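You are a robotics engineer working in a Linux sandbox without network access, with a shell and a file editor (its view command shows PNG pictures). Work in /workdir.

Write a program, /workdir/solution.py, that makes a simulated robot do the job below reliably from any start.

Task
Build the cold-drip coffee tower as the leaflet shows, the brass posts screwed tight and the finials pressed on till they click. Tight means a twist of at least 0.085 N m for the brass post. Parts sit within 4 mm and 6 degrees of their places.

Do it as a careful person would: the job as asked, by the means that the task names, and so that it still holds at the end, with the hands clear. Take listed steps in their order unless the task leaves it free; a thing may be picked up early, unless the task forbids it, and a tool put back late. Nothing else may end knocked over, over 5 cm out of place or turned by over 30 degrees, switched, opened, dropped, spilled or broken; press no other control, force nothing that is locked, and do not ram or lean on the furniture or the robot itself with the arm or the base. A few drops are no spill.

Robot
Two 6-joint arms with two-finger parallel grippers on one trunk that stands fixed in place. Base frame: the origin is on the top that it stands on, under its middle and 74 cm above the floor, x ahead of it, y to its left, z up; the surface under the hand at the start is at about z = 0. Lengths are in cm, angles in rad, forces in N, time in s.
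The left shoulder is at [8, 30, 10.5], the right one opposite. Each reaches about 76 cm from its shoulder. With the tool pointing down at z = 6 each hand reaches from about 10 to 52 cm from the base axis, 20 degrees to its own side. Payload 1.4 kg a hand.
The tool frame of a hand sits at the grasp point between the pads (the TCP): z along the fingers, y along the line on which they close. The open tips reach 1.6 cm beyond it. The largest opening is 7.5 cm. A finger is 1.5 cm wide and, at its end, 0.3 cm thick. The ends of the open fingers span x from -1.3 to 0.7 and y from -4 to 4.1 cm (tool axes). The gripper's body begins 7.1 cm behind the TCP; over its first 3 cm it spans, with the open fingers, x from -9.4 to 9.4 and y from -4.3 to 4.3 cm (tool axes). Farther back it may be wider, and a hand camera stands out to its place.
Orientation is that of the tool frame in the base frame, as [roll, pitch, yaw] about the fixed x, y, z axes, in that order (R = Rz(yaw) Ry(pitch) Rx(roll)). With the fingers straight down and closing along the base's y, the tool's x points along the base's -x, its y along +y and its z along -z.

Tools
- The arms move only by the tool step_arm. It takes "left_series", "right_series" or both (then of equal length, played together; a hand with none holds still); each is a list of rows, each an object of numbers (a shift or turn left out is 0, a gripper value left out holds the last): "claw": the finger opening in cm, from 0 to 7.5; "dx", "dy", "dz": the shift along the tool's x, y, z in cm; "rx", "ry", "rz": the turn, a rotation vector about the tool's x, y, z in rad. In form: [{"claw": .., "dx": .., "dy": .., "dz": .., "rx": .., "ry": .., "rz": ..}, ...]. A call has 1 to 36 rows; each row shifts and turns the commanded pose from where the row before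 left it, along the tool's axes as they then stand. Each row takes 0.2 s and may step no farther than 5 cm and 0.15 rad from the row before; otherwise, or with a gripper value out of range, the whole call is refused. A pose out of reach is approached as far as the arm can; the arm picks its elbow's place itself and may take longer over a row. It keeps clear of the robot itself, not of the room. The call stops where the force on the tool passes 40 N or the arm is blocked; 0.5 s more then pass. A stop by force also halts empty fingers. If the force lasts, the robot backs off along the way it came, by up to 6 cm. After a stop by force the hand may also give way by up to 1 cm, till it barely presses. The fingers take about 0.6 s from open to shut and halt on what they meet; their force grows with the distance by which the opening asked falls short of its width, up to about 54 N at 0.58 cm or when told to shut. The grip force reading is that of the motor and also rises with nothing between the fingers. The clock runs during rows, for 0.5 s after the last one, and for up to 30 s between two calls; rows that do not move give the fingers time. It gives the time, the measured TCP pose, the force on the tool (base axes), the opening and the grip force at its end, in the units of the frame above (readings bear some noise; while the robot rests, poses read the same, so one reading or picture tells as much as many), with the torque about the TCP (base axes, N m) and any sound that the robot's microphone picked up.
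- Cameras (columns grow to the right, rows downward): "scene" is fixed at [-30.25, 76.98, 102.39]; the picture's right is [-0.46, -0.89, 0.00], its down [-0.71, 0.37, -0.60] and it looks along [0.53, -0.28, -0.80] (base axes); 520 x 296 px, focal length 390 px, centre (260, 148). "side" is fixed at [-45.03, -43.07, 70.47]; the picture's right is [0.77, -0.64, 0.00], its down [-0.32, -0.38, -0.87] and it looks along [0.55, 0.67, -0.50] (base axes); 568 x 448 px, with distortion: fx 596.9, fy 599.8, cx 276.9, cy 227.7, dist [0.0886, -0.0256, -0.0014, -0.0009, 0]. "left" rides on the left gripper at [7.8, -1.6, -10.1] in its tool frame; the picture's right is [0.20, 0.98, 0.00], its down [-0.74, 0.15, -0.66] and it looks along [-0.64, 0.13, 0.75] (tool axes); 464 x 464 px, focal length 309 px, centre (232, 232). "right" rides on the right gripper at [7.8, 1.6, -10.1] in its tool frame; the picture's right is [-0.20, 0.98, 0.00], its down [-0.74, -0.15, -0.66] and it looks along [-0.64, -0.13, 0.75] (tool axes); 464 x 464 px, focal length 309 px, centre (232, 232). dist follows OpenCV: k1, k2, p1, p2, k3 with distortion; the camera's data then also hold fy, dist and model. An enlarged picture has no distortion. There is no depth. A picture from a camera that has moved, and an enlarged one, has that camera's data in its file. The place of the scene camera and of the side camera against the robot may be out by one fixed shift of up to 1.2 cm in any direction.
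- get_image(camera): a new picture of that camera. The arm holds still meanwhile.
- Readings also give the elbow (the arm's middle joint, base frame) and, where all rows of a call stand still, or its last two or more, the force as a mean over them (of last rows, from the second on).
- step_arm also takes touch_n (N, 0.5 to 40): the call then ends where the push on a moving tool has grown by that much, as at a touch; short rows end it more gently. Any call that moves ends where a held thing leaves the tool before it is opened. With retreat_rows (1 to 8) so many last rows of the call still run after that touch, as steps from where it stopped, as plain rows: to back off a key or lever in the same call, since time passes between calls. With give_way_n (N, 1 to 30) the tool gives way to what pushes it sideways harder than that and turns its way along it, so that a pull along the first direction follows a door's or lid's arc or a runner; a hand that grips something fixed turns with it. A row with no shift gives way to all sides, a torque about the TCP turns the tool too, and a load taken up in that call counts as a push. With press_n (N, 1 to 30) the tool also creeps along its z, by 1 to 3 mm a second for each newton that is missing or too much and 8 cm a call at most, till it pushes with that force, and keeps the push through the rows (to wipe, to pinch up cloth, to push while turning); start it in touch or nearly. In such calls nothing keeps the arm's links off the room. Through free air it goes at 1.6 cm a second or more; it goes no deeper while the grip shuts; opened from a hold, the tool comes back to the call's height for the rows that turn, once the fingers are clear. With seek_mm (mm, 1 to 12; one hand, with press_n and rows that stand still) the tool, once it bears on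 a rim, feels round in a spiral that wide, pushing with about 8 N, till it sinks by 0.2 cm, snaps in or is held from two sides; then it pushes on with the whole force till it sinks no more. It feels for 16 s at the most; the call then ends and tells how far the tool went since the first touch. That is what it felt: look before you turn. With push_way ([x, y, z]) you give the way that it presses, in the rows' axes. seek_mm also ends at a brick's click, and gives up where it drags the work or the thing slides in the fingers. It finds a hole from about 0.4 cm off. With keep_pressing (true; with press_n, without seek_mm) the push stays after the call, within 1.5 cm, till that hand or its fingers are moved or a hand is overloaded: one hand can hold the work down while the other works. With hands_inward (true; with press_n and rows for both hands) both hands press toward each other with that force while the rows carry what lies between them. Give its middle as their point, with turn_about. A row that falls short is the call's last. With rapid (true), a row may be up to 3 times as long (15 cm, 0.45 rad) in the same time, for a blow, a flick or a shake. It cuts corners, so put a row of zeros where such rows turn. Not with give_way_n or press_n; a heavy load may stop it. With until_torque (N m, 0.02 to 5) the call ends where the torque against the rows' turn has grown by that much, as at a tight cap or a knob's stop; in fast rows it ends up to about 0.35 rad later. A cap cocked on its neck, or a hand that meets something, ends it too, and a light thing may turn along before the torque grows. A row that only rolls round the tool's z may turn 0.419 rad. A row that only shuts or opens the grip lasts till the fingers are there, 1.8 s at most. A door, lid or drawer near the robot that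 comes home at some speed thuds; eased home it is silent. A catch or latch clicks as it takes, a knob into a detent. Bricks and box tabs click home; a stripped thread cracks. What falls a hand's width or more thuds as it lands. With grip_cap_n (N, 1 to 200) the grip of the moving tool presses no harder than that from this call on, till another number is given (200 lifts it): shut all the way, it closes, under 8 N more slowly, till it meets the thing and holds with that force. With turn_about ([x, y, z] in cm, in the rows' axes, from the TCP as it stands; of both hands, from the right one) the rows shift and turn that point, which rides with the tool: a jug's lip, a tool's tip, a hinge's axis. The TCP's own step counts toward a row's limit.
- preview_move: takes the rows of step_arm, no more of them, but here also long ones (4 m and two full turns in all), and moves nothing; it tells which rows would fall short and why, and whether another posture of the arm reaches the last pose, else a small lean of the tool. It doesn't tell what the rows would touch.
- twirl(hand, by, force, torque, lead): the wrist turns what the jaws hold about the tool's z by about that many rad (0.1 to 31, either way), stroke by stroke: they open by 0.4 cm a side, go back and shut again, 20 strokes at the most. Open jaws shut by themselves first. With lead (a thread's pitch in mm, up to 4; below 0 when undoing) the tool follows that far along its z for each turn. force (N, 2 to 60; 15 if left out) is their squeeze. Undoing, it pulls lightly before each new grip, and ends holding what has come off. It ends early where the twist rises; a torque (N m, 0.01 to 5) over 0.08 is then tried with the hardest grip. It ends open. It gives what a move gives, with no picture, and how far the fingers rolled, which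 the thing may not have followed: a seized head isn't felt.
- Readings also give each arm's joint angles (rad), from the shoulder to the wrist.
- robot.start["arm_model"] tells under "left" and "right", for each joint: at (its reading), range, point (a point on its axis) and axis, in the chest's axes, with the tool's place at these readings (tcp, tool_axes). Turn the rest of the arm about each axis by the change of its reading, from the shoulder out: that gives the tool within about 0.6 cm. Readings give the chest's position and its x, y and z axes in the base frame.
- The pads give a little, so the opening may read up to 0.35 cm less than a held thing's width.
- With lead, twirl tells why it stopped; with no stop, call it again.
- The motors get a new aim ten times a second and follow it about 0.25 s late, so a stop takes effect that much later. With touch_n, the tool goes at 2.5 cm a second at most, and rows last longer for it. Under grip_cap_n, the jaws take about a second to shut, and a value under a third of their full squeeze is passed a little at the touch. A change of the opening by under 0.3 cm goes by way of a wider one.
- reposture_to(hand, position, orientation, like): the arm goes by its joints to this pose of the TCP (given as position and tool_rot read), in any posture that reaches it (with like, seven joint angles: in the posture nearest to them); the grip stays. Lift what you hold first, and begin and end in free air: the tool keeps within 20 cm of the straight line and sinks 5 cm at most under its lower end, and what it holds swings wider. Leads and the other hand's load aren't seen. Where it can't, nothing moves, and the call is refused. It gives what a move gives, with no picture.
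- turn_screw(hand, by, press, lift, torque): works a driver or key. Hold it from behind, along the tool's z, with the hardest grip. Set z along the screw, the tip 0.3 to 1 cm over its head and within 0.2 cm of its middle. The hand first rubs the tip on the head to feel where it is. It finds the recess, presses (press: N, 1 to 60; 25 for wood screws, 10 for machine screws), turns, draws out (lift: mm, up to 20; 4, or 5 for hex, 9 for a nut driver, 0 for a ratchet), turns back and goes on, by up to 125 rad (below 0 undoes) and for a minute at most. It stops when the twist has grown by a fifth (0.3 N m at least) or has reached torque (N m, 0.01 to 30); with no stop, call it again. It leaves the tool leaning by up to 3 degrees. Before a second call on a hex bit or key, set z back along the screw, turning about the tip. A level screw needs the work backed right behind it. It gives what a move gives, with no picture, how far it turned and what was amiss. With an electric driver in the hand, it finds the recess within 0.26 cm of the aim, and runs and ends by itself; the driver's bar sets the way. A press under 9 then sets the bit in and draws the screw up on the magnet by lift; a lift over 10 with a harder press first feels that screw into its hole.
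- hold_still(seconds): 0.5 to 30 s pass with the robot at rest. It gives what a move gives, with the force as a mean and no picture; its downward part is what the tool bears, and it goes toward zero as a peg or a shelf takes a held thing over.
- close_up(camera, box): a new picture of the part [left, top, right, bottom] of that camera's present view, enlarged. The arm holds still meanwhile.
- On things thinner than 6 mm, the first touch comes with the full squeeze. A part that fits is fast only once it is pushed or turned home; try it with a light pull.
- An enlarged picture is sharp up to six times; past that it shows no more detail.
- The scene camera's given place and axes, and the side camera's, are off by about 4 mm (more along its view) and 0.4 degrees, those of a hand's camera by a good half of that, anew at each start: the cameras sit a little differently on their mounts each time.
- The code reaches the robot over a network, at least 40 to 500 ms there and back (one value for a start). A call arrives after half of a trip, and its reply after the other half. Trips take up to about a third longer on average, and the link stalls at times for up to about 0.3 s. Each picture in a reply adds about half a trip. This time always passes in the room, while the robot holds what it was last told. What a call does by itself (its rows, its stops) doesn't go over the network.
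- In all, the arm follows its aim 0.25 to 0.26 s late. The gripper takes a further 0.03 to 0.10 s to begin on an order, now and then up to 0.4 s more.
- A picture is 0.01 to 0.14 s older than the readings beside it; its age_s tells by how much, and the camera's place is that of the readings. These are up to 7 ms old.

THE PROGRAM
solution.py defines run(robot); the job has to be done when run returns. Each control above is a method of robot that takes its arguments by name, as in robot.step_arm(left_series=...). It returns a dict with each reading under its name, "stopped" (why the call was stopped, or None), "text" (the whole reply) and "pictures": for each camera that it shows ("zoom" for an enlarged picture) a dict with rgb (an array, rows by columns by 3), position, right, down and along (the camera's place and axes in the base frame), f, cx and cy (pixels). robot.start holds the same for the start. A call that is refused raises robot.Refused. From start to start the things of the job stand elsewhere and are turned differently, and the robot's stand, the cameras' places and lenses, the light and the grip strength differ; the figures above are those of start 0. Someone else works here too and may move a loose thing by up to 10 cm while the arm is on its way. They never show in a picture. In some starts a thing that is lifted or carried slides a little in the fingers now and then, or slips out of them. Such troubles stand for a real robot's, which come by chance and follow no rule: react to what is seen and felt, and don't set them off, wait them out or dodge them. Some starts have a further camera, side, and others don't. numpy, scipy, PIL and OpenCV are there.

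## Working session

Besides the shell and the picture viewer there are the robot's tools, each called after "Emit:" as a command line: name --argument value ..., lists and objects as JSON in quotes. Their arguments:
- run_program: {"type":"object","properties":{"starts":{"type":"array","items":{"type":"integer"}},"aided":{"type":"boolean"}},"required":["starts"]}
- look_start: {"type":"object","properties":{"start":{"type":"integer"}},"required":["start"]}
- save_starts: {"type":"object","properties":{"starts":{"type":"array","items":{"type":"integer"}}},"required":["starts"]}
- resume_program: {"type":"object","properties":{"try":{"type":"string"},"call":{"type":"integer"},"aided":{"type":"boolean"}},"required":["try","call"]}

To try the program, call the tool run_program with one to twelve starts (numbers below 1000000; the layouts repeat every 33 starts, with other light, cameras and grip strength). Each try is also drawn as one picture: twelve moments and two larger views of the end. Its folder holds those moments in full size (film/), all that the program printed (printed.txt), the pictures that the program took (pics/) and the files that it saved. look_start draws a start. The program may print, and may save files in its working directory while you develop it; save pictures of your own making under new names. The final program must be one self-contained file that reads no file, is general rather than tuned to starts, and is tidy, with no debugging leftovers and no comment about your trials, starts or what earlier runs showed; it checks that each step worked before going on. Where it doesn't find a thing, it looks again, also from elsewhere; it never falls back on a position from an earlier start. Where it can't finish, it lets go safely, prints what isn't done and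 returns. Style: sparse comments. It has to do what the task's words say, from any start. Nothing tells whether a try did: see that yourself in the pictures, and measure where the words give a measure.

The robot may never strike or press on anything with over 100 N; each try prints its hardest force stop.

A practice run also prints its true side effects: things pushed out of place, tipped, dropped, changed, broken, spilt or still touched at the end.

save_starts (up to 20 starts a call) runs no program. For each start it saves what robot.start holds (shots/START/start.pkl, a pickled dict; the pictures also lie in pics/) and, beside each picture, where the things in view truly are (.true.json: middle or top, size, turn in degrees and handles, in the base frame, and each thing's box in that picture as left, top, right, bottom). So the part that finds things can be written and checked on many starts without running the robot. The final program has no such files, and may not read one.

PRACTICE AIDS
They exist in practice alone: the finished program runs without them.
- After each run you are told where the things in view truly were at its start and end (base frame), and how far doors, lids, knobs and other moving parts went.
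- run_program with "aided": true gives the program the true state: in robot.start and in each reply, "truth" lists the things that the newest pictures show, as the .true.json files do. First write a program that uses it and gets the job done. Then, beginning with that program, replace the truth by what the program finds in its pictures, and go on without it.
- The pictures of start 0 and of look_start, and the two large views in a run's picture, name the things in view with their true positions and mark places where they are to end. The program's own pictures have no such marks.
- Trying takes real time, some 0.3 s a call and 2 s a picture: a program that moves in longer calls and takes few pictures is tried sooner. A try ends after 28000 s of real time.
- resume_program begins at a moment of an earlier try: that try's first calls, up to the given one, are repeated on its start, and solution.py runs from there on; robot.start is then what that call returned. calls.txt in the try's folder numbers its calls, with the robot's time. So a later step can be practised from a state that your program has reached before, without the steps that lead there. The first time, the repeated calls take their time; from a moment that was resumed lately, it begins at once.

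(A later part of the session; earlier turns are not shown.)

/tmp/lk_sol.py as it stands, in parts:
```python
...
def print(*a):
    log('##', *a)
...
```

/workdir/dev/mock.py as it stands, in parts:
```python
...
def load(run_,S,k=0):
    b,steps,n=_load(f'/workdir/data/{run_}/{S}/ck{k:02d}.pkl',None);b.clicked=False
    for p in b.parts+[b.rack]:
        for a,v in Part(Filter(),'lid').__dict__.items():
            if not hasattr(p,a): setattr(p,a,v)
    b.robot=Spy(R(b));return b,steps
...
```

```bash
cd /workdir; cat src/h_job.py
```

```text
# ---------------------------------------------------------------- the job

class Builder(Bench):
    def __init__(self, robot):
        super().__init__(robot)
        self.setbacks = 0

    def whim(self):
        """A random cost, so that what has failed is tried in another way."""
        return 0.4 * self.setbacks * self.rng.random()

    def built(self, kind):
        return [part for part in self.parts if part.kind == kind and part.state == 'built']

    def holder(self):
        return next((arm for arm in self.arms.values() if arm.load), None)

    def loose(self, kind):
        return [part for part in self.parts if part.kind == kind and part.state == 'loose']

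    def nearest_arms(self, part):
        return sorted(self.arms.values(), key=lambda arm: norm(arm.foot - part.position()))

    # -------- planning

    def plan(self, sources, seat):
        """The stations at which a hand takes a part and sets it down: at the seat or, if no one grip serves well, on the table."""
        @functools.cache
        def space(arm, place):
            lifted = [place.parent] if place in sources else [source.parent for source in sources if source.parent.way]
            return self.space(arm, lifted, True, 0.05)

        @functools.cache
        def choices(hand, place):
            arm, (_, grip) = hands[hand]
            yaw = yaw_of((place.parent if place in sources else self.base).pose())
            return stations(space(arm, place), place, grip, yaw + HEADINGS, self.whim)

        def leg(origins, goal):
            options = []
            for hand, (_, (lean, _)) in enumerate(hands):
                extra = 0.5 * ((lean - 22 * DEG) / (25 * DEG)) ** 2 + self.whim()
                for origin in origins if choices(hand, goal) else []:
                    turns = len(HEADINGS) // 3 if seat.kind == 'deck' and origin.parent and goal.parent else 1
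                    options += [(extra, *[[station for k, station in choices(hand, place).items() if k % turns == turn]
                                          for place in (origin, goal)]) for turn in range(turns)]
            return best_pair(options)

        def tight(route):
            return sum(station.tight() for station in route) if route else 9

        hands = list(itertools.product(self.arms.values(), grips_of(seat.kind)))
        best = leg(sources, seat)
        if tight(best):
            ends = [best_of([s for hand in range(len(hands)) for place in places for s in choices(hand, place).values()])
                    for places in (sources, [seat])]
            for place in self.free_places(seat.kind, list(self.arms.values())) if all(ends) else []:
                if tight(best) > tight(ends) and (first := leg(sources, place)) and (second := leg([place], seat)):
                    best = min(best, first + second, key=tight)
        if not best:
            raise Trouble(f'no way to carry the {seat.kind}')
        return best[:2]

    def free_places(self, kind, arms):
        """Clear places on the table, those first that suit these arms best."""
        space = self.space(arms[0], alone=True)
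        spots = SPOTS[REACHED] * [1, 1, 0]
        room = np.array([(norm((space.points - spot)[:, :2], axis=1) - space.radii)[space.points[:, 2] < 20].min() for spot in spots])
        inside = (spots[:, :2] @ space.fence[:, :2].T + space.fence[:, 2]).max(1) < 2 - RADIUS[kind]
        cost = sum(((norm((spots - arm.foot)[:, :2], axis=1) - 30) / 12) ** 2 for arm in arms) - np.minimum(room - RADIUS[kind], 7) / 2
        order = [k for k in np.argsort(cost) if inside[k] and room[k] > RADIUS[kind] + 2]
        return [Place(kind, None, spots[k], open_way(kind, 0, 0.3)) for k in order[:14]]

    def access(self, part, coming=()):
        """0 if a hand can take the part well with these further points in the way, 1 if barely, 2 if not at all."""
        place, grade = place_of(part), 2
        spaces = [self.space(arm, [part], True, 0.05, coming) for arm in self.nearest_arms(part)]
        for (_, grip), space in itertools.product(sorted(grips_of(part.kind), key=lambda grip: abs(grip[0] - 28 * DEG)), spaces):
            if best := best_of(stations(space, place, grip, HEADINGS[::2], float).values()):
                grade = int(best.tight())
            if grade == 0:
                break
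        return grade

    def plan_delivery(self, arm, place):
        grip, yaw = inverse(arm.load.relative()), yaw_of(self.base.pose())
        headings = yaw + (heading_of(grip) + np.arange(3) * 120 * DEG if place.kind == 'deck' and place.parent else HEADINGS)
        return best_of(stations(self.space(arm, alone=True, spare=0.03), place, grip, headings, self.whim).values())

    # -------- taking

    def approach(self, station, postures=()):
        """Takes the hand over the station, with the other arm out of the way of these postures too."""
        arm = station.arm
        postures = [*np.linspace(arm.q, station.top, 4), station.way[0][1], *postures]
        self.make_way(self.other(arm), np.vstack([station.space.body(q) for q in postures]))
        self.go(arm, station.top, None if arm.load else station.place.opening)

    def rise(self, arm, place):
        """Lifts the hand out of the column over a place."""
        lowest = apply(arm.pose(), TIPS)[:, 2].min() - GRIPS[place.kind][0]
        pivot = np.r_[place.point()[:2], lowest]
        done = lowest - place.point()[2]
        space = self.space(arm, spare=0.0)
        for top in np.arange(place.top - done, 0.3, -1.0):
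            way = space.column(arm.pose(), pivot, np.linspace(0, top, int(top) + 2)[1:], place.plumb - done - 0.3)
            if way:
                self.follow(arm, [pose for pose, _ in way], step=2.0)
                return

    def reach_round(self, station, postures=()):
        """Brings the open fingers round the part, and makes sure on the way that it is still where it was thought."""
        arm, place, part, point = station.arm, station.place, station.place.parent, station.place.point()
        over, height = HEIGHT[place.kind] - GRIPS[place.kind][0] + 1.0, place.top + 0.1
        self.approach(station, postures)
        try:
            for stop in [over, -1] if place.top > over + 2.5 else [-1]:
                self.look(arm)
                if not part.matched:
                    self.doubt(part)
                    raise Trouble(f'the {part.kind} is not where it was')
                station = Station(self.space(arm, [part], spare=0.015), place, station.heading, station.grip)
                if part.kind != place.kind or norm(place.point() - point) > 1.5 or station.rooms.min() < -0.1:
                    raise Trouble(f'the {place.kind} has to be taken in another way')
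                heights = [h for h in station.heights[::-1] if stop < h < height] + [stop] * (stop > 0)
                self.follow(arm, [station.pose_at(h) for h in heights], step=1.8, rest=1)
                height = stop
        except Trouble:
            self.rise(arm, Place(place.kind, None, point, place.way))
            raise

    def take(self, station):
        arm, place, part = station.arm, station.place, station.place.parent
        self.reach_round(station)
        self.claw(arm, 0, 25 if part.kind in GLASSES else 200)
        if not -0.5 < arm.width - GRIPS[part.kind][1] < 0.35:
            self.claw(arm, place.opening)
            self.rise(arm, place)
            self.doubt(part)
            raise Trouble(f'the fingers missed the {part.kind}')
        place = Place(part.kind, None, place.point(), place.way)
        if part.kind == 'deck' and 1 < part.position()[2] < 2:
            self.rests.append(np.c_[part.position()[:2] + np.vstack([circle(r, 12) for r in (1.5, 3.5, 5.5)]), np.full(36, 1.4)])
        self.in_rack.pop(part, None)
        self.known_free += list(part.position()[:2] + circle(max(RADIUS[part.kind], 4), 8))
        part.attach(arm)
        part.loosen([0.07, 0.3, 0.07, 1 * DEG, 1 * DEG, 1 * DEG], at(PINCH))
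        middle = apply(part.relative(), station.grip[:3, 3] * [0, 0, 1])
        if part.kind != 'deck':
            self.est.measure(part.motion_against(arm, arm.pose() @ at(middle))[1:2], [-middle[1]], [0.05])
        arm.load, part.state, part.width, part.way = part, 'held', arm.width, None
        self.rise(arm, place)

    # -------- setting down

    def hold_pose(self, station, height, shift=(0, 0), turn=0.0):
        """The pose of the tool at which its load is upright at that height over the place."""
        place, grip = station.place, inverse(station.arm.load.relative())
        yaw = station.heading - heading_of(grip)
        if place.kind == 'deck' and place.parent:
            yaw += wrap(yaw_of(self.base.pose()) - yaw, 120 * DEG)
        return at(place.point() + (*shift, height), yaw + turn) @ grip

    def height_over(self, station):
        """The height of the load over the place, with what the arm bends under a push."""
        return (station.arm.load.position() - station.place.point())[2] + 0.02 * max(station.arm.force[2] - 3, 0)

    def look_closely(self, arm, part, place):
        radius = RADIUS[part.kind] + 1.5
        ring = np.c_[circle(radius, 8), np.zeros(8)]
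        return self.look(arm, np.vstack([ring + part.position() + UP * min(HEIGHT[part.kind], 4), ring + place.point()]))

    def line_up(self, station, height, shift):
        arm, part = station.arm, station.arm.load
        for attempt in range(4):
            self.follow(arm, [self.hold_pose(station, height, shift)], step=1.0, rest=1)
            self.look_closely(arm, part, station.place)
            self.see_load(arm)
            wanted = self.hold_pose(station, height, shift) @ part.relative()
            points = np.c_[BOLTS, np.zeros(3)] if part.kind == 'deck' else np.zeros((1, 3))
            miss = apply(wanted, points) - apply(part.pose(), points)
            if norm(miss[:, :2], axis=1).max() < 0.07 + 0.02 * attempt + 0.04 * (len(points) > 1) and tilt_of(part.pose()) < 1.5 * DEG:
                return

    def see_load(self, arm):
        if not arm.load.matched:
            arm.load.loosen(SLIDE, at(PINCH))
            self.look(arm)
            if not arm.load.matched:
                raise Trouble(f'the {arm.load.kind} is not seen in the fingers')

    def lower(self, station, floor, shift):
        """Lowers the load in short steps till it bears on something. Tells whether it got down to that height."""
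        arm, goal = station.arm, self.height_over(station)
        while goal > floor - 0.2 and not self.clicked:
            near = any(goal - 1.0 < z < goal + 0.3 for z in station.place.entries + [floor])
            goal = max(goal - (0.35 if near else 0.8), floor - 0.2)
            self.follow(arm, [self.hold_pose(station, goal, shift)], step=0.5, free=False, rest=1)
            if arm.force[2] > TOUCH:
                return self.clicked or self.height_over(station) < floor + 0.33
        return True

    def twist(self, station, shift):
        """Turns the load to and fro while it bears lightly, so that it finds its hole."""
        height = self.height_over(station) - 0.3
        poses = [self.hold_pose(station, height, shift, turn) for turn in (0, -0.1, -0.2, -0.1, 0, 0.1, 0.2, 0.1, 0)]
        self.follow(station.arm, poses, step=1.0, turn=0.08, free=False, rest=1)

    def insert(self, station):
        entries, floor = station.place.entries, station.place.floor
        for entry, below in zip(entries, [entry + HOVER for entry in entries[1:]] + [floor]):
            for shift in np.vstack([np.zeros((2, 2)), circle(0.12, 4)[[0, 2, 1, 3]] @ rz(station.heading)[:2, :2].T]):
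                self.line_up(station, entry + HOVER, shift)
                if self.lower(station, below, shift):
                    break
                if RADIUS[station.place.kind] < 1:
                    self.twist(station, shift)
                    if self.lower(station, below, shift):
                        break
            else:
                raise Trouble(f'the {station.place.kind} does not go in')

    def press_home(self, arm):
        """Pushes the load straight down, harder and harder, till it clicks."""
        for force in range(10, 34, 4):
            if not self.clicked and norm(arm.force) < 28:
                self.play(arm, [pushing(arm.q, arm.frames(), arm.load.position(), force)], step=8, free=False, rest=2)
        if not self.clicked:
            raise Trouble('the finial did not click')

    def bring_down(self, station):
        arm, place = station.arm, station.place
        above = [pose for pose, height in zip(station.poses, station.heights) if height > place.plumb + 0.01]
        self.follow(arm, above[::-1], step=1.8)
        if place.parent:
            self.insert(station)
        else:
            self.line_up(station, HOVER + 0.3, (0, 0))
            self.lower(station, -0.05, (0, 0))
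        if place.kind == 'finial' and place.parent:
            self.press_home(arm)
        if arm.force[2] > TOUCH:
            self.follow(arm, [self.hold_pose(station, self.height_over(station) - 0.05)], step=0.5, free=False, rest=1)

    def set_down(self, station):
        arm, place, part = station.arm, station.place, station.arm.load
        self.approach(station)
        tower = [other for other, line in self.look(arm).items() if other.state == 'built' and len(line.uv) > 30]
        if place.parent and tower and not any(other.matched for other in tower):
            self.find_tower(arm)
            raise Trouble('the tower is not where it was')
        self.see_load(arm)
        station = Station(self.space(arm, spare=0.01), place, station.heading, inverse(part.relative()))
        if station.rooms.min() < -0.1:
            raise Trouble(f'the {part.kind} has to be set down in another way')
        self.clicked = False
        try:
            self.bring_down(station)
        except Trouble:
            if not (self.clicked and arm.load):
                self.rise(arm, place)
                raise
        yaw = yaw_of(part.pose())
        self.claw(arm, place.opening)
        arm.load, part.state = None, 'loose'
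        if place.parent:
            self.base.loosen(spread(0.03, 0, 0, 0.2))
            part.way = place.way
            part.reset(place.parent, at(place.offset, yaw - yaw_of(place.parent.pose())), spread(0.15, 0.35, 2.5, 1))
        else:
            part.reset(None, at(place.offset, yaw), spread(0.2, 0.03, 0.3, 1.5))
        self.rise(arm, place)
        return part

    def find_tower(self, arm):
        self.base.loosen(spread(4, 0, 0, 8))
        for _ in range(3):
            self.look(arm)
            if self.base.matched:
                return
            self.peek([arm], apply(self.base.pose(), SURFACE['base'][::7]), None, 60)

    def confirm(self, arm, part, place):
        """Checks by sight that a part sits in its place."""
        for attempt in range(3):
            if attempt:
                self.peek([arm], apply(part.pose(), SURFACE[part.kind][::7]), None, 45)
            else:
                self.look(arm)
            M = part.relative()
            miss = M[:3, 3] - place.offset
            if part.matched and part.parent is place.parent and norm(miss[:2]) < 0.36 and abs(miss[2]) < 0.3 and tilt_of(M) < 4 * DEG:
                return
        if part.state == 'built':
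            part.state = 'loose'
        if not part.matched:
            self.lose(part)
        raise Trouble(f'the {part.kind} does not sit in its place')

    def settle(self, part, place, slack_):
        """Takes into the estimate that a part rests in its place."""
        M = part.relative()
        miss = np.r_[M[:3, 3] - place.offset, np.cross(UP, M[:3, 2])[:2]]
        G = part.motion_against(place.parent, place.parent.pose() @ at(M[:3, 3]))[:5]
        self.est.measure(G, -miss, spread(slack_, 0.05, 0.4, 0)[:5])

    # -------- screwing

    def plan_strokes(self, post):
        """The station from which the post can be turned farthest, and the headings of a stroke."""
        best, least, place = None, np.inf, place_of(post)
        for arm in self.arms.values():
            space, point = self.space(arm, [post], True), place.point()
            for lean in LEANS[1:8]:
                run, grip, extra = [], grip_of('brass', lean), 1.5 * lean + self.whim() + norm((point - arm.foot)[:2]) / 50
                for heading in bearing(arm.side, point) + np.arange(120, -121, -10) * DEG if extra - 3.6 < least else []:
                    q = space.aim(at(point, heading) @ grip)
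                    run = run + [heading] if q is not None and slack(q) > 0.1 and space.clearance(q, place.opening) > 0.8 else []
                    cost = extra - min(len(run) * 10 * DEG, 3.6)
                    if len(run) > 4 and cost < least:
                        start = best_of([Station(space, place, h, grip, point, 0.3 * (run[0] - h)) for h in run[::2]])
                        if start:
                            best, least = (start, np.array(run)), cost
        if not best:
            raise Trouble('no way to turn the brass post')
        return best

    def tighten(self, post):
        """Turns the post stroke by stroke till it stops the hand twice running."""
        station, sweep = self.plan_strokes(post)
        arm, place, stops = station.arm, station.place, 0

        def heading():
            return sweep.mean() + wrap(heading_of(arm.pose()) - sweep.mean())

        def turn_to(goal, sink=0.0, turn=0.135, **options):
            headings = np.linspace(heading(), goal, int(abs(goal - heading()) / 0.15) + 2)[1:]
            return self.follow(arm, [at(place.point() - UP * sink, h) @ station.grip for h in headings], 4, turn, **options)

        self.reach_round(station, [q for h in sweep[::3] if (q := station.space.aim(at(place.point(), h) @ station.grip)) is not None])
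        try:
            for _ in range(int(45 / np.ptp(sweep)) + 4):
                if stops == 0 or heading() - sweep[-1] < 0.8:
                    turn_to(min(sweep[0], sweep[-1] + 1.2) if stops else sweep[0])
                self.claw(arm, 0, 200)
                if arm.width < 1.2:
                    raise Trouble('the fingers missed the brass post')
                before = heading()
                stopped = turn_to(sweep[-1], 0.12, 0.06 if stops else 0.135, free=False, until_torque=0.16 if stops else 0.12)
                post.turned += before - heading()
                stops = 0 if not stopped else stops + 1 if before - heading() < 0.6 else 1
                self.claw(arm, place.opening)
                if stops > 1 and post.turned > 14 or stops > 4:
                    return arm
            raise Trouble('the brass post does not get tight')
        finally:
            if arm.width < place.opening - 0.5:
                self.claw(arm, place.opening)
            turn_to(station.heading)
            self.rise(arm, place)

    # -------- the steps

    def put_aside(self, arm):
        for place in self.free_places(arm.load.kind, [arm]):
            if station := self.plan_delivery(arm, place):
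                return self.set_down(station)
        raise Trouble(f'no place to put the {arm.load.kind} down')

    def carry(self, sources, place):
        """Takes a part for the place. Tells whether it is now in the hand; if not, it was set down on the way there."""
        start, end = self.plan(sources, place)
        self.take(start)
        if end.place.parent:
            return True
        self.set_down(self.plan_delivery(start.arm, end.place) or end)
        return False

    def clear_behind(self, seat):
        """Brings parts forward that could not be reached well once the seat is filled."""
        coming = [seat.point() + SURFACE[seat.kind]]
        for part in self.parts:
            if part.state == 'loose' and part.kind != 'valve' and not part.way and 0 < self.access(part, coming) > self.access(part):
                for place in self.free_places(part.kind, self.nearest_arms(self.base)[:1])[:1]:
                    self.carry([place_of(part)], place)

    def fetch(self, seat):
        """Gets a part for the seat into a hand that can set it there."""
        for _ in range(3):
            self.search(lambda: not any(part.ever_seen and part.kind == seat.kind for part in self.missing()), 10)
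            if not self.search(lambda: self.loose(seat.kind)):
                raise Trouble(f'the {seat.kind} is not found')
            parts = self.loose(seat.kind)
            if self.carry([place_of(part) for part in [part for part in parts if part.way] or parts], seat):
                return
        raise Trouble(f'no way to carry the {seat.kind}')

    def fit(self, seat):
        """Carries out one step of the leaflet, with new attempts where something goes wrong."""
        self.setbacks, part = 0, None
        while True:
            try:
                if not part or part.state != 'built':
                    if self.holder() and self.holder().load.kind != seat.kind:
                        self.put_aside(self.holder())
                    if not self.holder():
                        if self.setbacks < 4:
                            self.clear_behind(seat)
                        self.fetch(seat)
                    arm = self.holder()
                    station = self.plan_delivery(arm, seat)
                    if not station or self.setbacks % 4 == 3 and seat.kind != 'valve':
                        self.put_aside(arm)
                        raise Trouble(f'the {seat.kind} has to be taken anew')
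                    part = self.set_down(station)
                    part.state = 'built'
                    self.confirm(arm, part, seat)
                if part.kind == 'brass':
                    arm, home = self.tighten(part), Place(seat.kind, self.base, seat.offset - UP * THREAD)
                    part.reset(self.base, at(home.offset), spread(0.05, 0.3, 0.5, 0))
                    self.base.loosen(spread(0.1, 0, 0, 1))
                    self.confirm(arm, part, home)
                    return self.settle(part, home, 0.02)
                return self.settle(part, seat, 0.1)
            except Trouble as trouble:
                self.setbacks += 1
                if self.setbacks > 9:
                    raise
                print(f'{trouble}; trying again')

    def seat_for(self, kind):
        """The next free seat for that kind of part."""
        if kind == 'brass':
            seats = [Place(kind, self.base, (*xy, 2.4 + THREAD)) for xy in BOLTS]
        elif kind == 'deck':
            seats = [Place(kind, self.base, (0, 0, 21.4 if self.built(kind) else 11.6))]
        else:
            below, z = RESTS_ON[kind]
            parents = sorted(self.built(below), key=lambda part: -part.position()[2])
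            seats = [Place(kind, parent, (0, 0, z)) for parent in (parents if kind in ('black', 'finial') else parents[:1])]
        seats = [seat for seat in seats if all(norm(part.position() - seat.point()) > 2 for part in self.built(kind))]
        return max(seats, key=lambda seat: norm((seat.point() - self.nearest_arms(self.base)[0].foot)[:2]))

    def find_studs(self):
        for _ in range(6):
            if self.base.sharpest < 0.11:
                self.base.state = 'built'
                return
            if not self.search(lambda: self.base.state != 'missing'):
                break
            self.peek(self.arms.values(), np.c_[circle(6, 6), np.zeros(6)] + self.base.middle(), None, 36)
        raise Trouble('the studs of the base are not seen')

    def leave(self):
        """Lets go of whatever is held and takes both hands away from the tower."""
        for arm in self.arms.values():
            with contextlib.suppress(Trouble):
                if arm.load:
                    self.put_aside(arm)
            with contextlib.suppress(Trouble):
                self.make_way(arm, self.base.position() + np.array([(*p, z) for p in circle(8, 12) for z in range(0, 33, 4)]))


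RESTS_ON = {
    'beaker': ('base', 1.25), 'collar': ('beaker', 6.7), 'narrow': ('deck', -0.55), 'filter': ('narrow', 1.8),
    'spreader': ('narrow', 5.9), 'black': ('brass', 10.2), 'finial': ('black', 9.8), 'wide': ('deck', -0.75),
    'valve': ('wide', 0.3), 'lid': ('wide', 6.5),
}
LEAFLET = [*['brass'] * 3, 'beaker', 'collar', 'deck', 'narrow', 'filter', 'spreader', *['black'] * 3, 'deck', *['finial'] * 3,
           'wide', 'valve', 'lid']


def run(robot):
    builder, steps = Builder(robot), list(LEAFLET)
    try:
        builder.survey()
        builder.find_studs()
        while steps:
            builder.fit(builder.seat_for(steps[0]))
            steps.pop(0)
    except (Trouble, robot.Refused) as trouble:
        print(f'Stopped: {trouble}. Not done: {", ".join(steps)}.')
    builder.leave()
```

```bash
cd /workdir; export OMP_NUM_THREADS=1; cat dev/sum.sh; dev/sum.sh 023 | cut -c1-220 | head -120; ls dev; ls runs | tail -20; df -h /workdir | tail -1
```

```text
#!/bin/bash
for d in /workdir/data/$1/*/; do echo "== $(basename $d) $(grep ^END $d/log.txt)"; awk '/^STEP/{st=$2} /^##/{k=st" "substr($0,4,100); sub(/; trying again/,"",k); c[k]++; if(c[k]==1) o[n++]=k} /leant on/{l++} /heard: /{if($0!~/snap/){match($0,/heard: [a-z, ]*/); h=h" ["st" "substr($0,RSTART+7,RLENGTH-7)"]"}} END{for(i=0;i<n&&i<7;i++) print "  ",c[o[i]]"x", o[i]; if(l||h) print "   leant",l+0,h}' $d/log.txt; done
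== 13 END 7 calls 308 t 677.3 cpu 63
   1x 6 the narrow is not where it was
   1x 7 the filter is not where it was
   8x 7 no way to carry the filter
== 14 END 13 calls 713 t 1228.9 cpu 134
   1x 13 the finial does not sit in its place
   1x 13 the finial is not where it was
   5x 13 no way to carry the finial
   1x 13 the finial has to be taken anew
   1x 13 the finial does not go in
   leant 0  [13 pop]
== 15 END 19 calls 664 t 1143.8 cpu 89
   3x 7 the left arm was stopped: out of reach
   1x 7 the filter has to be taken anew
== 16 END 7 calls 321 t 773.2 cpu 66
   9x 7 no way to carry the filter
== 17 END 19 calls 593 t 1102.4 cpu 80
== 18 END 19 calls 609 t 1073.8 cpu 88
== 19 END 19 calls 698 t 1438.5 cpu 94
   7x 15 the fingers missed the finial
   2x 15 the finial is not where it was
== 20 END 15 calls 645 t 1139.7 cpu 111
   1x 14 the finial slipped out of the fingers
   1x 14 the left arm was stopped: out of reach
   4x 15 the finial is not where it was
   1x 15 the left arm was stopped: stopped in row 11 (left hand): the force on the tool passed its limit at 4
   2x 15 the left arm was stopped: stopped in row 4 (left hand): the force on the tool passed its limit at 40
   1x 15 the left arm was stopped: stopped in row 3 (left hand): the arm was blocked (forearm on something ou
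   1x 15 the left arm was stopped: stopped in row 4 (left hand): the arm was blocked; the commanded pose is n
   leant 3  [14 thud ]
== 21 END 11 calls 782 t 1725.0 cpu 188
   1x 3 the beaker has to be taken in another way
   1x 7 the filter is not found
   1x 10 the black slipped out of the fingers
   3x 11 the black is not found
   leant 0  [10 thud ]
== 22 END 2 calls 641 t 1258.6 cpu 150
   1x 1 the brass does not sit in its place
   1x 2 the brass is not where it was
   6x 2 the brass is not found
== 23 END 19 calls 606 t 1050.1 cpu 81
== 24 END 19 calls 630 t 1105.9 cpu 83
   2x 2 the brass is not seen in the fingers
   1x 2 the brass has to be set down in another way
   1x 2 the brass has to be taken anew
   1x 8 the spreader slipped out of the fingers
   leant 0  [8 thud ]
ba.py
ba1.py
ba2.py
base.py
cal.py
ctx.sh
ed.py
exp1.py
exp2.py
exp3.py
exp4.py
exp5.py
geo.json
geo.py
keep.sh
lib1.py
lk.py
mk.py
mock.py
mock0.py
mocks.sh
off.py
slides.py
sum.sh
tour1.py
tour2.py
tour3.py
tour4.py
tour5.py
tour6.py
wrap.py
zoom.py
022_start2
022_start3
022_start4
022_start5
022_start6
022_start7
022_start8
022_start9
023_start13
023_start14
023_start15
023_start16
023_start17
023_start18
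023_start19
023_start20
023_start21
023_start22
023_start23
023_start24
/dev/vda        252G  6.1G   76G   8% /
```

```bash
cd /workdir; cat dev/lk.py dev/cal.py dev/zoom.py dev/slides.py dev/mk.py dev/keep.sh; cat dev/mock*.py | head -150
```

```text
"""offline access to the looks of a run"""
import sys,os,glob,pickle
_src=''.join(open(f).read() for f in sorted(glob.glob('/workdir/src/[a-z]_*.py')))+open('/workdir/dev/wrap.py').read().replace('#CFG#','CFG.update(views=False)')
open('/tmp/lk_sol.py','w').write(_src);exec(compile(_src,'/tmp/lk_sol.py','exec'))
_LOG[0]=open('/dev/null','w');print=_print
class Dummy: n=0;pics=0;truth=None
def look_at(f):
    b,name,data,k,truth=_load(f,Dummy());d=os.path.dirname(os.path.dirname(f));n=int(os.path.basename(f)[:4])
    if data['rgb'] is None: data['rgb']=cv2.imread(sorted((p for p in glob.glob(d+'/pics/*.png') if '/000_' not in p),key=lambda p:int(os.path.basename(p).split('_')[0]))[k-1])[:,:,::-1].copy()
    b.robot.truth=truth
    return b,name,data
"""cal.py 'glob of looks' kinds...: best (dr,dz) of every edge"""
exec(open('/workdir/dev/lk.py').read())
kinds=sys.argv[2:];acc={};D=np.arange(-0.5,0.501,0.025)
for f in sorted(glob.glob(sys.argv[1])):
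    b,name,data=look_at(f)
    eye=b.cameras[name].position()
    if not any(p.kind in kinds and norm(p.middle()-eye)/data['f']<0.075 for p in b.known()): continue
    out=b.study(name,data)
    for p,l in out.items():
        if p.kind not in kinds or l.quality<0.42 or norm(p.middle()-eye)/data['f']>0.075: continue
        pic=l.picture;M=p.pose();C=pic.camera.pose();own=apply(inverse(M),C[:3,3]);full=SHAPES[p.kind]
        sm=pic.smooth;gx=cv2.Sobel(sm,-1,1,0)/8;gy=cv2.Sobel(sm,-1,0,1)/8
        for i,s in enumerate(full):
            for e in s[7]:
                SHAPES[p.kind]=[s[:7]+(e,)]
                try: X,way=outline(p.kind,own,pic.focal[0],3.5)
                except ValueError: X=[]
                SHAPES[p.kind]=full
                if not len(X): continue
                uv=pic.project(apply(M,X),C)[0];k=norm(uv[:,None]-l.uv[None],axis=2).min(1)<0.6
                if k.sum()<2: continue
                X,way=X[k],way[k];rad=unit((X-[s[0],s[1],0])*[1,1,0])
                n=unit(pic.project(apply(M,X+0.01*way),C)[0]-uv[k])[:,::-1]*[-1,1]
                G=X[None,None]+D[:,None,None,None]*rad+D[None,:,None,None]*UP*(e!='s')
                q=(pic.project(apply(M,G.reshape(-1,3)),C)[0]-0.5).astype(np.float32).reshape(len(D)**2,-1,2)
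                g=norm(cv2.remap(gx,q,None,1)*n[:,:1]+cv2.remap(gy,q,None,1)*n[:,1:],axis=2)
                g=g/(g.max(0)+2)
                a=acc.setdefault((p.kind,min(i,2) if p.kind in BOLTED else i,e),[0,0,s]);a[0]=a[0]+g.sum(1).reshape(len(D),-1);a[1]+=len(X)
for (kind,i,e),(S,n,s) in sorted(acc.items(),key=lambda a:a[0]):
    S=S/n;r,z={'b':(s[4],s[2]),'t':(s[5],s[3]),'i':(s[6],s[3]),'j':(s[6],s[2]),'s':(s[4],0)}[e]
    if e=='s': S[:,np.arange(len(D))!=20]=0
    pk=np.argwhere(S==cv2.dilate(S,np.ones((7,7))));pk=pk[np.argsort(-S[tuple(pk.T)])[:2]]
    print('%-8s %d %s n%5d r %.2f z %.2f now %.2f'%(kind,i,e,n,r,z,S[20,20]),*['| r %.2f z %.2f (%.2f)'%(r+D[a],z+D[c],S[a,c]) for a,c in pk])
"""zoom.py out kind size looks... : crops round a part, plain and with outline"""
exec(open('/workdir/dev/lk.py').read())
out,kind,size=sys.argv[1],sys.argv[2],float(sys.argv[3]);cols=[]
for f in sys.argv[4:]:
    b,name,data=look_at(f);lines=b.study(name,data);pic=Picture(b.cameras[name],data)
    c=[l for p,l in lines.items() if p.kind==kind]
    if not c: print('none',f);continue
    l=max(c,key=lambda l:(l.part.state=='held',len(l.uv)))
    m=(l.uv.min(0)+l.uv.max(0))/2;h=np.ptp(l.uv,axis=0).max()*size/2;k=300/(2*h)
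    A=np.array([[k,0,-(m[0]-h)*k+k/2-.5],[0,k,-(m[1]-h)*k+k/2-.5]])
    im=cv2.warpAffine(pic.rgb[:,:,::-1],A,(300,300),flags=cv2.INTER_CUBIC);im=np.clip(255*(np.clip(im,0,255)/255)**0.7,0,255).astype(np.uint8);im2=im.copy()
    for x,y in (l.uv-m+h)*k-.5: cv2.circle(im2,(int(x*16),int(y*16)),12,(0,255,0),-1,cv2.LINE_AA,4)
    cv2.putText(im2,'%s %.2f'%('/'.join(f.split('/')[-3::2])[:-4],l.quality),(2,12),0,0.45,(255,255,0),1);cols.append(np.vstack([im,im2]))
cv2.imwrite(out,np.hstack(cols))
import re,glob,sys,numpy as np
for f in sorted(sum([glob.glob(f'/workdir/data/{r}/*/log.txt') for r in sys.argv[1:]],[])):
    L=open(f).read().split('\n');fresh=False;takes=0;w=None
    for i,l in enumerate(L):
        if '> take' in l: fresh=True;takes+=1;kind=l.split()[3]
        if 'slipped' in l: print(f[14:20],'SLIP',kind,L[i-1].split()[:5],re.search(r'\[.*?\]',L[i-1]).group(0) if '[' in L[i-1] else '')
        m=re.search(r'held est-true \[(.*?)\] tilt est (\S+) true (\S+)',l)
        if m and fresh:
            d=np.array(m.group(1).split(),float);q=re.search(r'(\w+)H:(\S+)',L[i-1])
            if np.linalg.norm(d)<6 and (abs(d[2])>0.35 or np.linalg.norm(d[:2])>1.3 or abs(float(m.group(2))-float(m.group(3)))>3) or q and float(q.group(2)[:4])<0.5:
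                print(f[14:20],L[i-1].split()[0],kind,q and q.group(2),d,'tilt',m.group(2),m.group(3));fresh=False
import sys,glob
src=''.join(open(f).read() for f in sorted(glob.glob('/workdir/src/[a-z]_*.py')))
if sys.argv[1:]!=['final']: src+=open('/workdir/dev/wrap.py').read().replace('#CFG#','CFG.update(%s)'%','.join(sys.argv[1:]))
compile(src,'solution.py','exec');open('/workdir/solution.py','w').write(src);print(len(src.split('\n')),'lines')
#!/bin/bash
# keep.sh NNN: copy what matters of a run to data/
for d in /workdir/runs/$1_start*; do s=${d##*start}; mkdir -p /workdir/data/$1/$s; cp -rl $d/{looks,pics,views,log.txt,moves.pkl} $d/ck*.pkl /workdir/data/$1/$s/ 2>/dev/null; done
"""kinematic dry run from a survey checkpoint: python dev/mock.py RUN S [S..]"""
import sys,os,subprocess,json,pickle
src=''.join(open(f).read() for f in sorted(__import__('glob').glob('/workdir/src/[a-z]_*.py')))+open('/workdir/dev/wrap.py').read().replace('#CFG#','CFG.update(views=False,pics=999)')
open('/tmp/mock_sol.py','w').write(src);exec(compile(src,'/tmp/mock_sol.py','exec'))
class Refused(Exception): pass
class R:
    Refused=Refused
    def __init__(s,b):
        s.start={};s.t=0;s.b=b
        s.M={k:links(k,a.q)[6] for k,a in b.arms.items()};s.w={k:7.5 for k in SIDES};s.turn=0
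        for k,a in b.arms.items(): a.command=a.reading=s.M[k]
    def step_arm(s,**kw):
        out=dict(stopped=None,text='');b=s.b
        for k in SIDES:
            rows=kw.get(k+'_series',[]);assert len(rows)<=36
            for r in rows:
                d=np.array([r.get(a,0.) for a in('dx','dy','dz','rx','ry','rz')]);assert norm(d[:3])<=5 and norm(d[3:])<=0.15
                if 'until_torque' in kw:
                    s.turn+=norm(d[3:])
                    if s.turn>20.6: out['stopped']='torque';break
                s.M[k]=s.M[k]@frame(rot(d[3:]),d[:3]);s.t+=0.2
                assert slack(joints_for(k,s.M[k]))>-0.03,(k,joints_for(k,s.M[k]))
                if 'claw' in r:
                    s.w[k]=r['claw']
                    if r['claw']==0: s.w[k]=GRIPS[min([p for p in b.parts if p.kind in GRIPS and (p.state=='loose' or p.kind=='brass')],key=lambda p:norm(p.position()+UP*GRIPS[p.kind][0]-b.arms[k].position())-(4.4 if p.kind=='deck' else 0)).kind][1]
            if b.arms[k].load and b.arms[k].load.kind=='brass': s.turn=0
            q=joints_for(k,s.M[k]);g=SIDES[k]
            out.update({k+'_position':[float(v) for v in s.M[k][:3,3].round(2)],k+'_tool_rot':list(Rotation.from_matrix(s.M[k][:3,:3]).as_euler('xyz')),k+'_width':s.w[k],k+'_joint angles':[-g*q[0],q[1],0,q[2]+np.pi/2,q[3],g*q[4]+np.pi/2,-g*q[5]],k+'_contact_force':[0,0,0],k+'_wrist_torque':[0,0,0],k+'_finger_force':0})
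        s.t+=0.5;out['time_s']=round(s.t,1)
        return out
    def get_image(s,camera): return dict(pictures={camera:None})
    def close_up(s,camera,box): return dict(pictures={'zoom':None})
def study(b,name,data):
    for p in b.parts: p.matched=True
    return {}
Bench.study=study
Builder.press_home=lambda b,arm:None
FRICTION[:]=0;BACKLASH[0]=1e-9
def load(run_,S,k=0):
    b,steps,n=_load(f'/workdir/data/{run_}/{S}/ck{k:02d}.pkl',None);b.clicked=False
    for p in b.parts+[b.rack]:
        for a,v in Part(Filter(),'lid').__dict__.items():
            if not hasattr(p,a): setattr(p,a,v)
    b.robot=Spy(R(b));return b,steps
if __name__=='__main__':
  for S in sys.argv[2:]:
    os.makedirs(f'/tmp/mock{S}',exist_ok=True);os.chdir(f'/tmp/mock{S}');_LOG[0]=None;_T0[0]=time.process_time()
    b,steps=load(sys.argv[1],S)
    try:
        while steps:
            log('STEP',19-len(steps),steps[0]);b.fit(b.seat_for(steps[0]));steps.pop(0)
        b.leave()
    except Exception: log(traceback.format_exc())
    L=open('log.txt').read()
    _print(S,'left',steps[:1],'calls',b.robot.n,'t',b.robot.t,'cpu %.0f'%(time.process_time()-_T0[0]),'takes',L.count('> take'),sorted(set(l for l in L.split('\n') if l.startswith('##') or 'Error' in l)),flush=True)
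import sys,runpy,pickle,json,numpy as np,os
os.chdir('/tmp');g=runpy.run_path('/workdir/solution.py');globals().update({k:g[k] for k in('T','rot','ik','margin','readpose','Rotation','SG')})
class R:
    def __init__(s,S):
        s.start=pickle.load(open(f'/workdir/shots/{S}/start.pkl','rb'));s.M={k:readpose(s.start,k) for k in SG};s.n=0
        s.truth=json.load(open(f'/workdir/shots/{S}/pics/000_scene.true.json'))['things'];s.start['truth']=s.truth
    def step_arm(s,**kw):
        for k in SG:
            for r in kw.get(k+'_series',[]):
                s.M[k]=s.M[k]@T(rot([r.get(a,0.) for a in('rx','ry','rz')]),[r.get(a,0) for a in('dx','dy','dz')]);assert margin(k,ik(k,s.M[k]))>-0.01
        return dict(s.start,stopped=None,text='')
    def get_image(s,camera): s.n+=1;return dict(pictures={camera:s.start['pictures'][camera]},truth=s.truth)
    def close_up(s,camera,box): s.n+=1;return dict(pictures={'zoom':s.start['pictures'][camera]},truth=s.truth)
for S in map(int,sys.argv[1:]):
    r=R(S);g['run'](r);print(S,r.n)
```

```bash
cd /workdir; export OMP_NUM_THREADS=1; python dev/slides.py 022 023 | cut -c1-200; ls data; cat data/023/21/log.txt | grep -n -B14 -A6 "slipped" | cut -c1-220
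```

```text
022/1/ 216 collar 0.44/87 [ 0.14  0.08 -0.03] tilt 0.3 1
022/12 246 collar 0.36/86 [ 0.16 -0.02 -0.04] tilt 0.3 1
022/12 290 narrow 0.48/34 [ 0.18 -0.    0.  ] tilt 0.3 1
022/12 484 finial 0.15/69 [-0.07 -0.02 -1.59] tilt 19.5 32
022/2/ 275 narrow 0.49/82 [-0.13 -0.03  0.  ] tilt 1.0 1
022/2/ 324 spreader 0.42/76 [ 0.03 -0.05 -0.15] tilt 0.5 1
022/2/ 362 black 0.89/71 [ 0.34 -0.21 -0.05] tilt 5.0 0
022/2/ 385 black 0.83/73 [ 0.32 -0.1  -0.07] tilt 4.9 0
022/2/ 468 finial 0.47/78 [ 5.82  0.32 19.51] tilt 22.1 0
022/3/ SLIP spreader ['330', 't693', 'step', 'r', 'n7'] [28.18, -35.48, 12.35]
022/3/ 344 spreader 0.47/80 [ 0.16  0.18 -0.02] tilt 1.8 3
022/3/ 386 black 0.87/68 [0.43 0.32 0.03] tilt 3.6 0
022/3/ SLIP deck ['431', 't861', 'step', 'l', 'n24'] [37.43, -18.65, 20.67]
022/4/ 223 collar 0.36/86 [ 0.22 -0.03 -0.13] tilt 0.2 1
022/4/ 489 finial 0.43/52 [ 10.77 -22.34  16.57] tilt 44.8 0
022/6/ 473 finial 0.08/63 [-1.1  16.22  0.97] tilt 1.0 0
022/6/ 497 finial 0.49/56 [30.14 -6.98 26.08] tilt 14.5 0
022/7/ 219 collar 0.41/81 [ 0.31  0.24 -0.09] tilt 0.2 0
022/7/ 313 spreader 0.48/74 [ 0.55  0.14 -0.14] tilt 0.5 1
022/7/ SLIP deck ['414', 't919', 'step', 'l', 'n6'] [45.57, 68.62, 11.05]
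022/7/ 499 finial 0.29/66 [-4.31 24.82  6.35] tilt 16.5 0
022/8/ 279 narrow 0.55/34 [ 0.41 -0.02  0.02] tilt 4.2 0
022/8/ 397 black 0.87/72 [ 0.75  0.   -0.04] tilt 4.3 1
022/8/ 483 finial 0.48/66 [ 44.44 -20.23  23.12] tilt 4.0 0
022/9/ 222 collar 0.49/87 [-0.08  0.05  0.02] tilt 0.3 1
023/13 223 collar 0.49/74 [ 0.23 -0.01  0.  ] tilt 0.2 1
023/14 220 collar 0.34/87 [ 0.29  0.04 -0.08] tilt 0.1 1
023/14 287 narrow 0.49/47 [ 0.19 -0.03  0.03] tilt 0.5 1
023/14 364 black 0.92/19 [ 0.44 -0.13  0.02] tilt 0.6 4
023/14 386 black 0.86/65 [ 0.58 -0.08 -0.13] tilt 4.1 0
023/14 702 finial 0.89/68 [0.   0.1  0.07] tilt 6.2 2
023/15 400 spreader 0.49/80 [ 0.15 -0.   -0.14] tilt 0.4 1
023/16 264 collar 0.31/87 [ 0.08  0.02 -0.02] tilt 0.1 1
023/16 306 narrow 0.57/31 [0.11 0.13 0.01] tilt 4.5 1
023/18 275 narrow 0.57/36 [ 0.14  0.27 -0.04] tilt 4.8 0
023/18 599 lid 0.48/82 [0.17 0.05 0.04] tilt 0.0 0
023/20 310 narrow 0.48/52 [ 0.16 -0.12  0.08] tilt 0.2 1
023/20 429 black 0.80/64 [ 0.59 -0.28 -0.1 ] tilt 4.6 0
023/20 SLIP finial ['503', 't918', 'step', 'l', 'n14'] [22.43, 23.5, 30.7]
023/21 300 collar 0.49/87 [ 0.11 -0.03  0.04] tilt 0.2 2
023/21 SLIP black ['495', 't1121', 'step', 'l', 'n9'] [28.79, -1.95, 26.36]
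023/22 100 brass 0.57/75 [ 0.24 -0.08  2.41] tilt 2.7 4
023/23 246 collar 0.34/86 [ 0.48 -0.25 -0.1 ] tilt 0.2 1
023/23 286 narrow 0.49/82 [ 0.56 -0.22 -0.01] tilt 0.4 0
023/23 585 lid 0.49/88 [ 0.48 -0.24 -0.05] tilt 0.4 1
023/24 154 brass 0.48/32 [-8.    4.64  2.76] tilt 8.5 0
023/24 SLIP spreader ['358', 't728', 'step', 'l', 'n13'] [27.04, 9.47, 26.26]
014_start15
015_start1
015_start13
015_start17
015_start19
015_start21
015_start23
015_start27
015_start3
015_start30
015_start4
015_start6
015_start7
020
022
023
677- > plan Place(black [21.26 15.23  0.8 ]) Place(black [28.87 -3.23 12.65])
678- < plan [St(l black h-104 lean28 cost0.6 at [21.26 15.23  0.8 ]) .. St(l black h-53 lean28 cost0.7 at [28.87 -3.23 12.65])]  cpu0.7
679- > take St(l black h-104 lean28 cost0.6 at [21.26 15.23  0.8 ])
680-   486 t1100 step l n1 claw 4.1  [34.37, 29.93, 50.18] F [-0.1, 1.5, 1.0] Tz -0.06 w 4.14 0.0  
681-   487 t1104 step l n17 claw 4.1  [21.94, 15.84, 17.13] F [2.0, -0.3, 1.0] Tz 0.04 w 4.14 0.0  
682-   488 look left f309 cpu0.3 baseB:0.87/73 deckB:0.90/34 collaB:0.69/28 beakeB:0.93/20 narroB:0.81/14 finiaL:0.89/100 finiaL:0.87/100 finiaL:0.90/100 brassB:0.86/60 brassB:0.87/51 blackB:0.81/60 blackL:0.81/77 
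683-   489 t1107 step l n5   [21.9, 15.78, 14.39] F [0.4, -0.6, 3.6] Tz 0.03 w 4.14 0.1  
684-   490 look left f309 cpu0.3 baseB:0.87/70 deckB:0.91/30 collaB:0.83/37 lidL:0.70/39 beakeB:0.87/20 narroB:0.69/6 finiaL:0.88/100 finiaL:0.90/100 finiaL:0.93/100 brassB:0.81/50 brassB:0.84/55 blackB:0.82/44 blackL:0.
685-   491 t1110 step l n7   [21.82, 15.7, 8.78] F [-0.2, 0.3, 1.6] Tz -0.02 w 4.14 0.1  
686-   492 t1112 step l n1 claw 0.0 {'grip_cap_n': 200} [21.84, 15.71, 8.73] F [-3.0, -0.2, 1.1] Tz 0.03 w 1.57 52.4  
687-   493 t1114 step l n7   [21.96, 15.76, 17.15] F [-2.1, 0.2, -2.5] Tz 0.0 w 1.57 52.0  
688- > set_down St(l black h-53 lean28 cost0.7 at [28.85 -3.21 12.65])
689-   494 t1118 step r n12   [33.23, -37.57, 50.32] F [-0.1, 0.9, -2.3] Tz -0.01 w 3.09 0.0  
690-   495 t1121 step l n9   [28.79, -1.95, 26.36] F [-0.3, 1.1, -0.5] Tz 0.02 w 0.03 27.0 stopped in row 9 (left hand): the held thing left the tool; the commanded pose is now the measured one heard: thud | stopped in r
691:## the black slipped out of the fingers; trying again
692- > peek   
693-   496 t1125 step r n13   [17.63, -44.65, 18.75] F [1.6, 0.4, 1.9] Tz 0.06 w 3.09 0.0  
694-   497 look right f309 cpu0.1 REJECTED MISSING black
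695- > peek   
696-   498 t1127 step r n3   [19.19, -45.96, 18.74] F [-0.3, -0.6, -0.5] Tz -0.02 w 3.09 0.1  
697-   499 look right f309 cpu0.1 REJECTED MISSING black
```

```bash
cd /workdir; python - <<'E'
import json
t=json.load(open('shots/3/pics/000_scene.true.json'))
for x in t['things']: print({k:v for k,v in x.items() if k!='box'})
E
ls runs/023_start21 | head -30; cat runs/023_start21/printed.txt | head -20
```

```text
{'name': 'tall glass beaker', 'centre': [53.6, -12.3, 3.7], 'size': [5.6, 5.6, 7.4], 'yaw': -70.0, 'tilt': 0, 'foot_top_z': [0.0, 7.4]}
{'name': 'beaker collar', 'centre': [19.0, -22.8, 0.9], 'size': [5.6, 5.6, 1.7], 'yaw': 169.0, 'tilt': 0, 'foot_top_z': [0.0, 1.7]}
{'name': 'narrow coffee glass', 'centre': [9.6, -48.2, 3.3], 'size': [4.8, 4.8, 6.6], 'yaw': 134.0, 'tilt': 0, 'foot_top_z': [0.0, 6.6]}
{'name': 'stemmed steel filter', 'centre': [54.4, -37.8, 1.9], 'size': [4.0, 4.0, 3.7], 'yaw': 161.0, 'tilt': 0, 'foot_top_z': [0.0, 3.7]}
{'name': 'steel drip spreader', 'centre': [28.4, -35.0, 0.9], 'size': [4.8, 4.8, 1.7], 'yaw': 175.0, 'tilt': 0, 'foot_top_z': [0.0, 1.7]}
{'name': 'wide water glass', 'centre': [52.1, -23.0, 3.6], 'size': [5.8, 5.8, 7.2], 'yaw': 141.0, 'tilt': 0, 'foot_top_z': [0.0, 7.2]}
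{'name': 'wooden water lid', 'centre': [22.9, -47.7, 0.9], 'size': [5.8, 5.8, 1.7], 'yaw': 89.0, 'tilt': 0, 'foot_top_z': [0.0, 1.7]}
{'name': 'brass drip valve', 'centre': [26.9, 20.3, 5.8], 'size': [1.8, 1.8, 9.4], 'yaw': -97.0, 'tilt': 0, 'foot_top_z': [1.1, 10.5]}
{'name': 'round deck', 'centre': [43.4, 7.2, 1.9], 'size': [14.0, 14.0, 1.0], 'yaw': -92.0, 'tilt': 0, 'foot_top_z': [1.4, 2.4]}
{'name': 'round deck', 'centre': [44.0, 24.2, 1.9], 'size': [14.0, 14.0, 1.0], 'yaw': -92.0, 'tilt': 0, 'foot_top_z': [1.4, 2.4]}
{'name': 'black post', 'centre': [22.1, 3.3, 6.3], 'size': [1.7, 1.7, 11.0], 'yaw': -97.0, 'tilt': 0, 'foot_top_z': [0.8, 11.8]}
{'name': 'black post', 'centre': [22.7, 8.7, 6.3], 'size': [1.7, 1.7, 11.0], 'yaw': -97.0, 'tilt': 0, 'foot_top_z': [0.8, 11.8]}
{'name': 'black post', 'centre': [23.3, 14.2, 6.3], 'size': [1.7, 1.7, 11.0], 'yaw': -97.0, 'tilt': 0, 'foot_top_z': [0.8, 11.8]}
{'name': 'brass post', 'centre': [27.6, 2.6, 6.7], 'size': [1.7, 1.7, 11.8], 'yaw': -97.0, 'tilt': 0, 'foot_top_z': [0.8, 12.6]}
{'name': 'brass finial', 'centre': [18.9, -15.1, 1.1], 'size': [1.8, 1.8, 2.2], 'yaw': 30.0, 'tilt': 0, 'foot_top_z': [0.0, 2.2]}
{'name': 'brass post', 'centre': [28.3, 8.1, 6.7], 'size': [1.7, 1.7, 11.8], 'yaw': -97.0, 'tilt': 0, 'foot_top_z': [0.8, 12.6]}
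calls.txt
ck00.pkl
ck01.pkl
ck02.pkl
ck03.pkl
ck04.pkl
ck05.pkl
ck06.pkl
ck07.pkl
ck08.pkl
ck09.pkl
ck10.pkl
ck11.pkl
film
film.png
log.txt
looks
moves.pkl
pics
printed.txt
solution.py
views
File "solution.py", line 2099, in f
    if s.n > CFG['calls'] or s.pics > CFG['pics'] or time.process_time() - _T0[0] > CFG['cpu']: raise KeyError('dev cap')
                                                                                                ^^^^^^^^^^^^^^^^^^^^^^^^^
KeyError: 'dev cap'

steps 11 calls 782 pics 291 cpu 188
```

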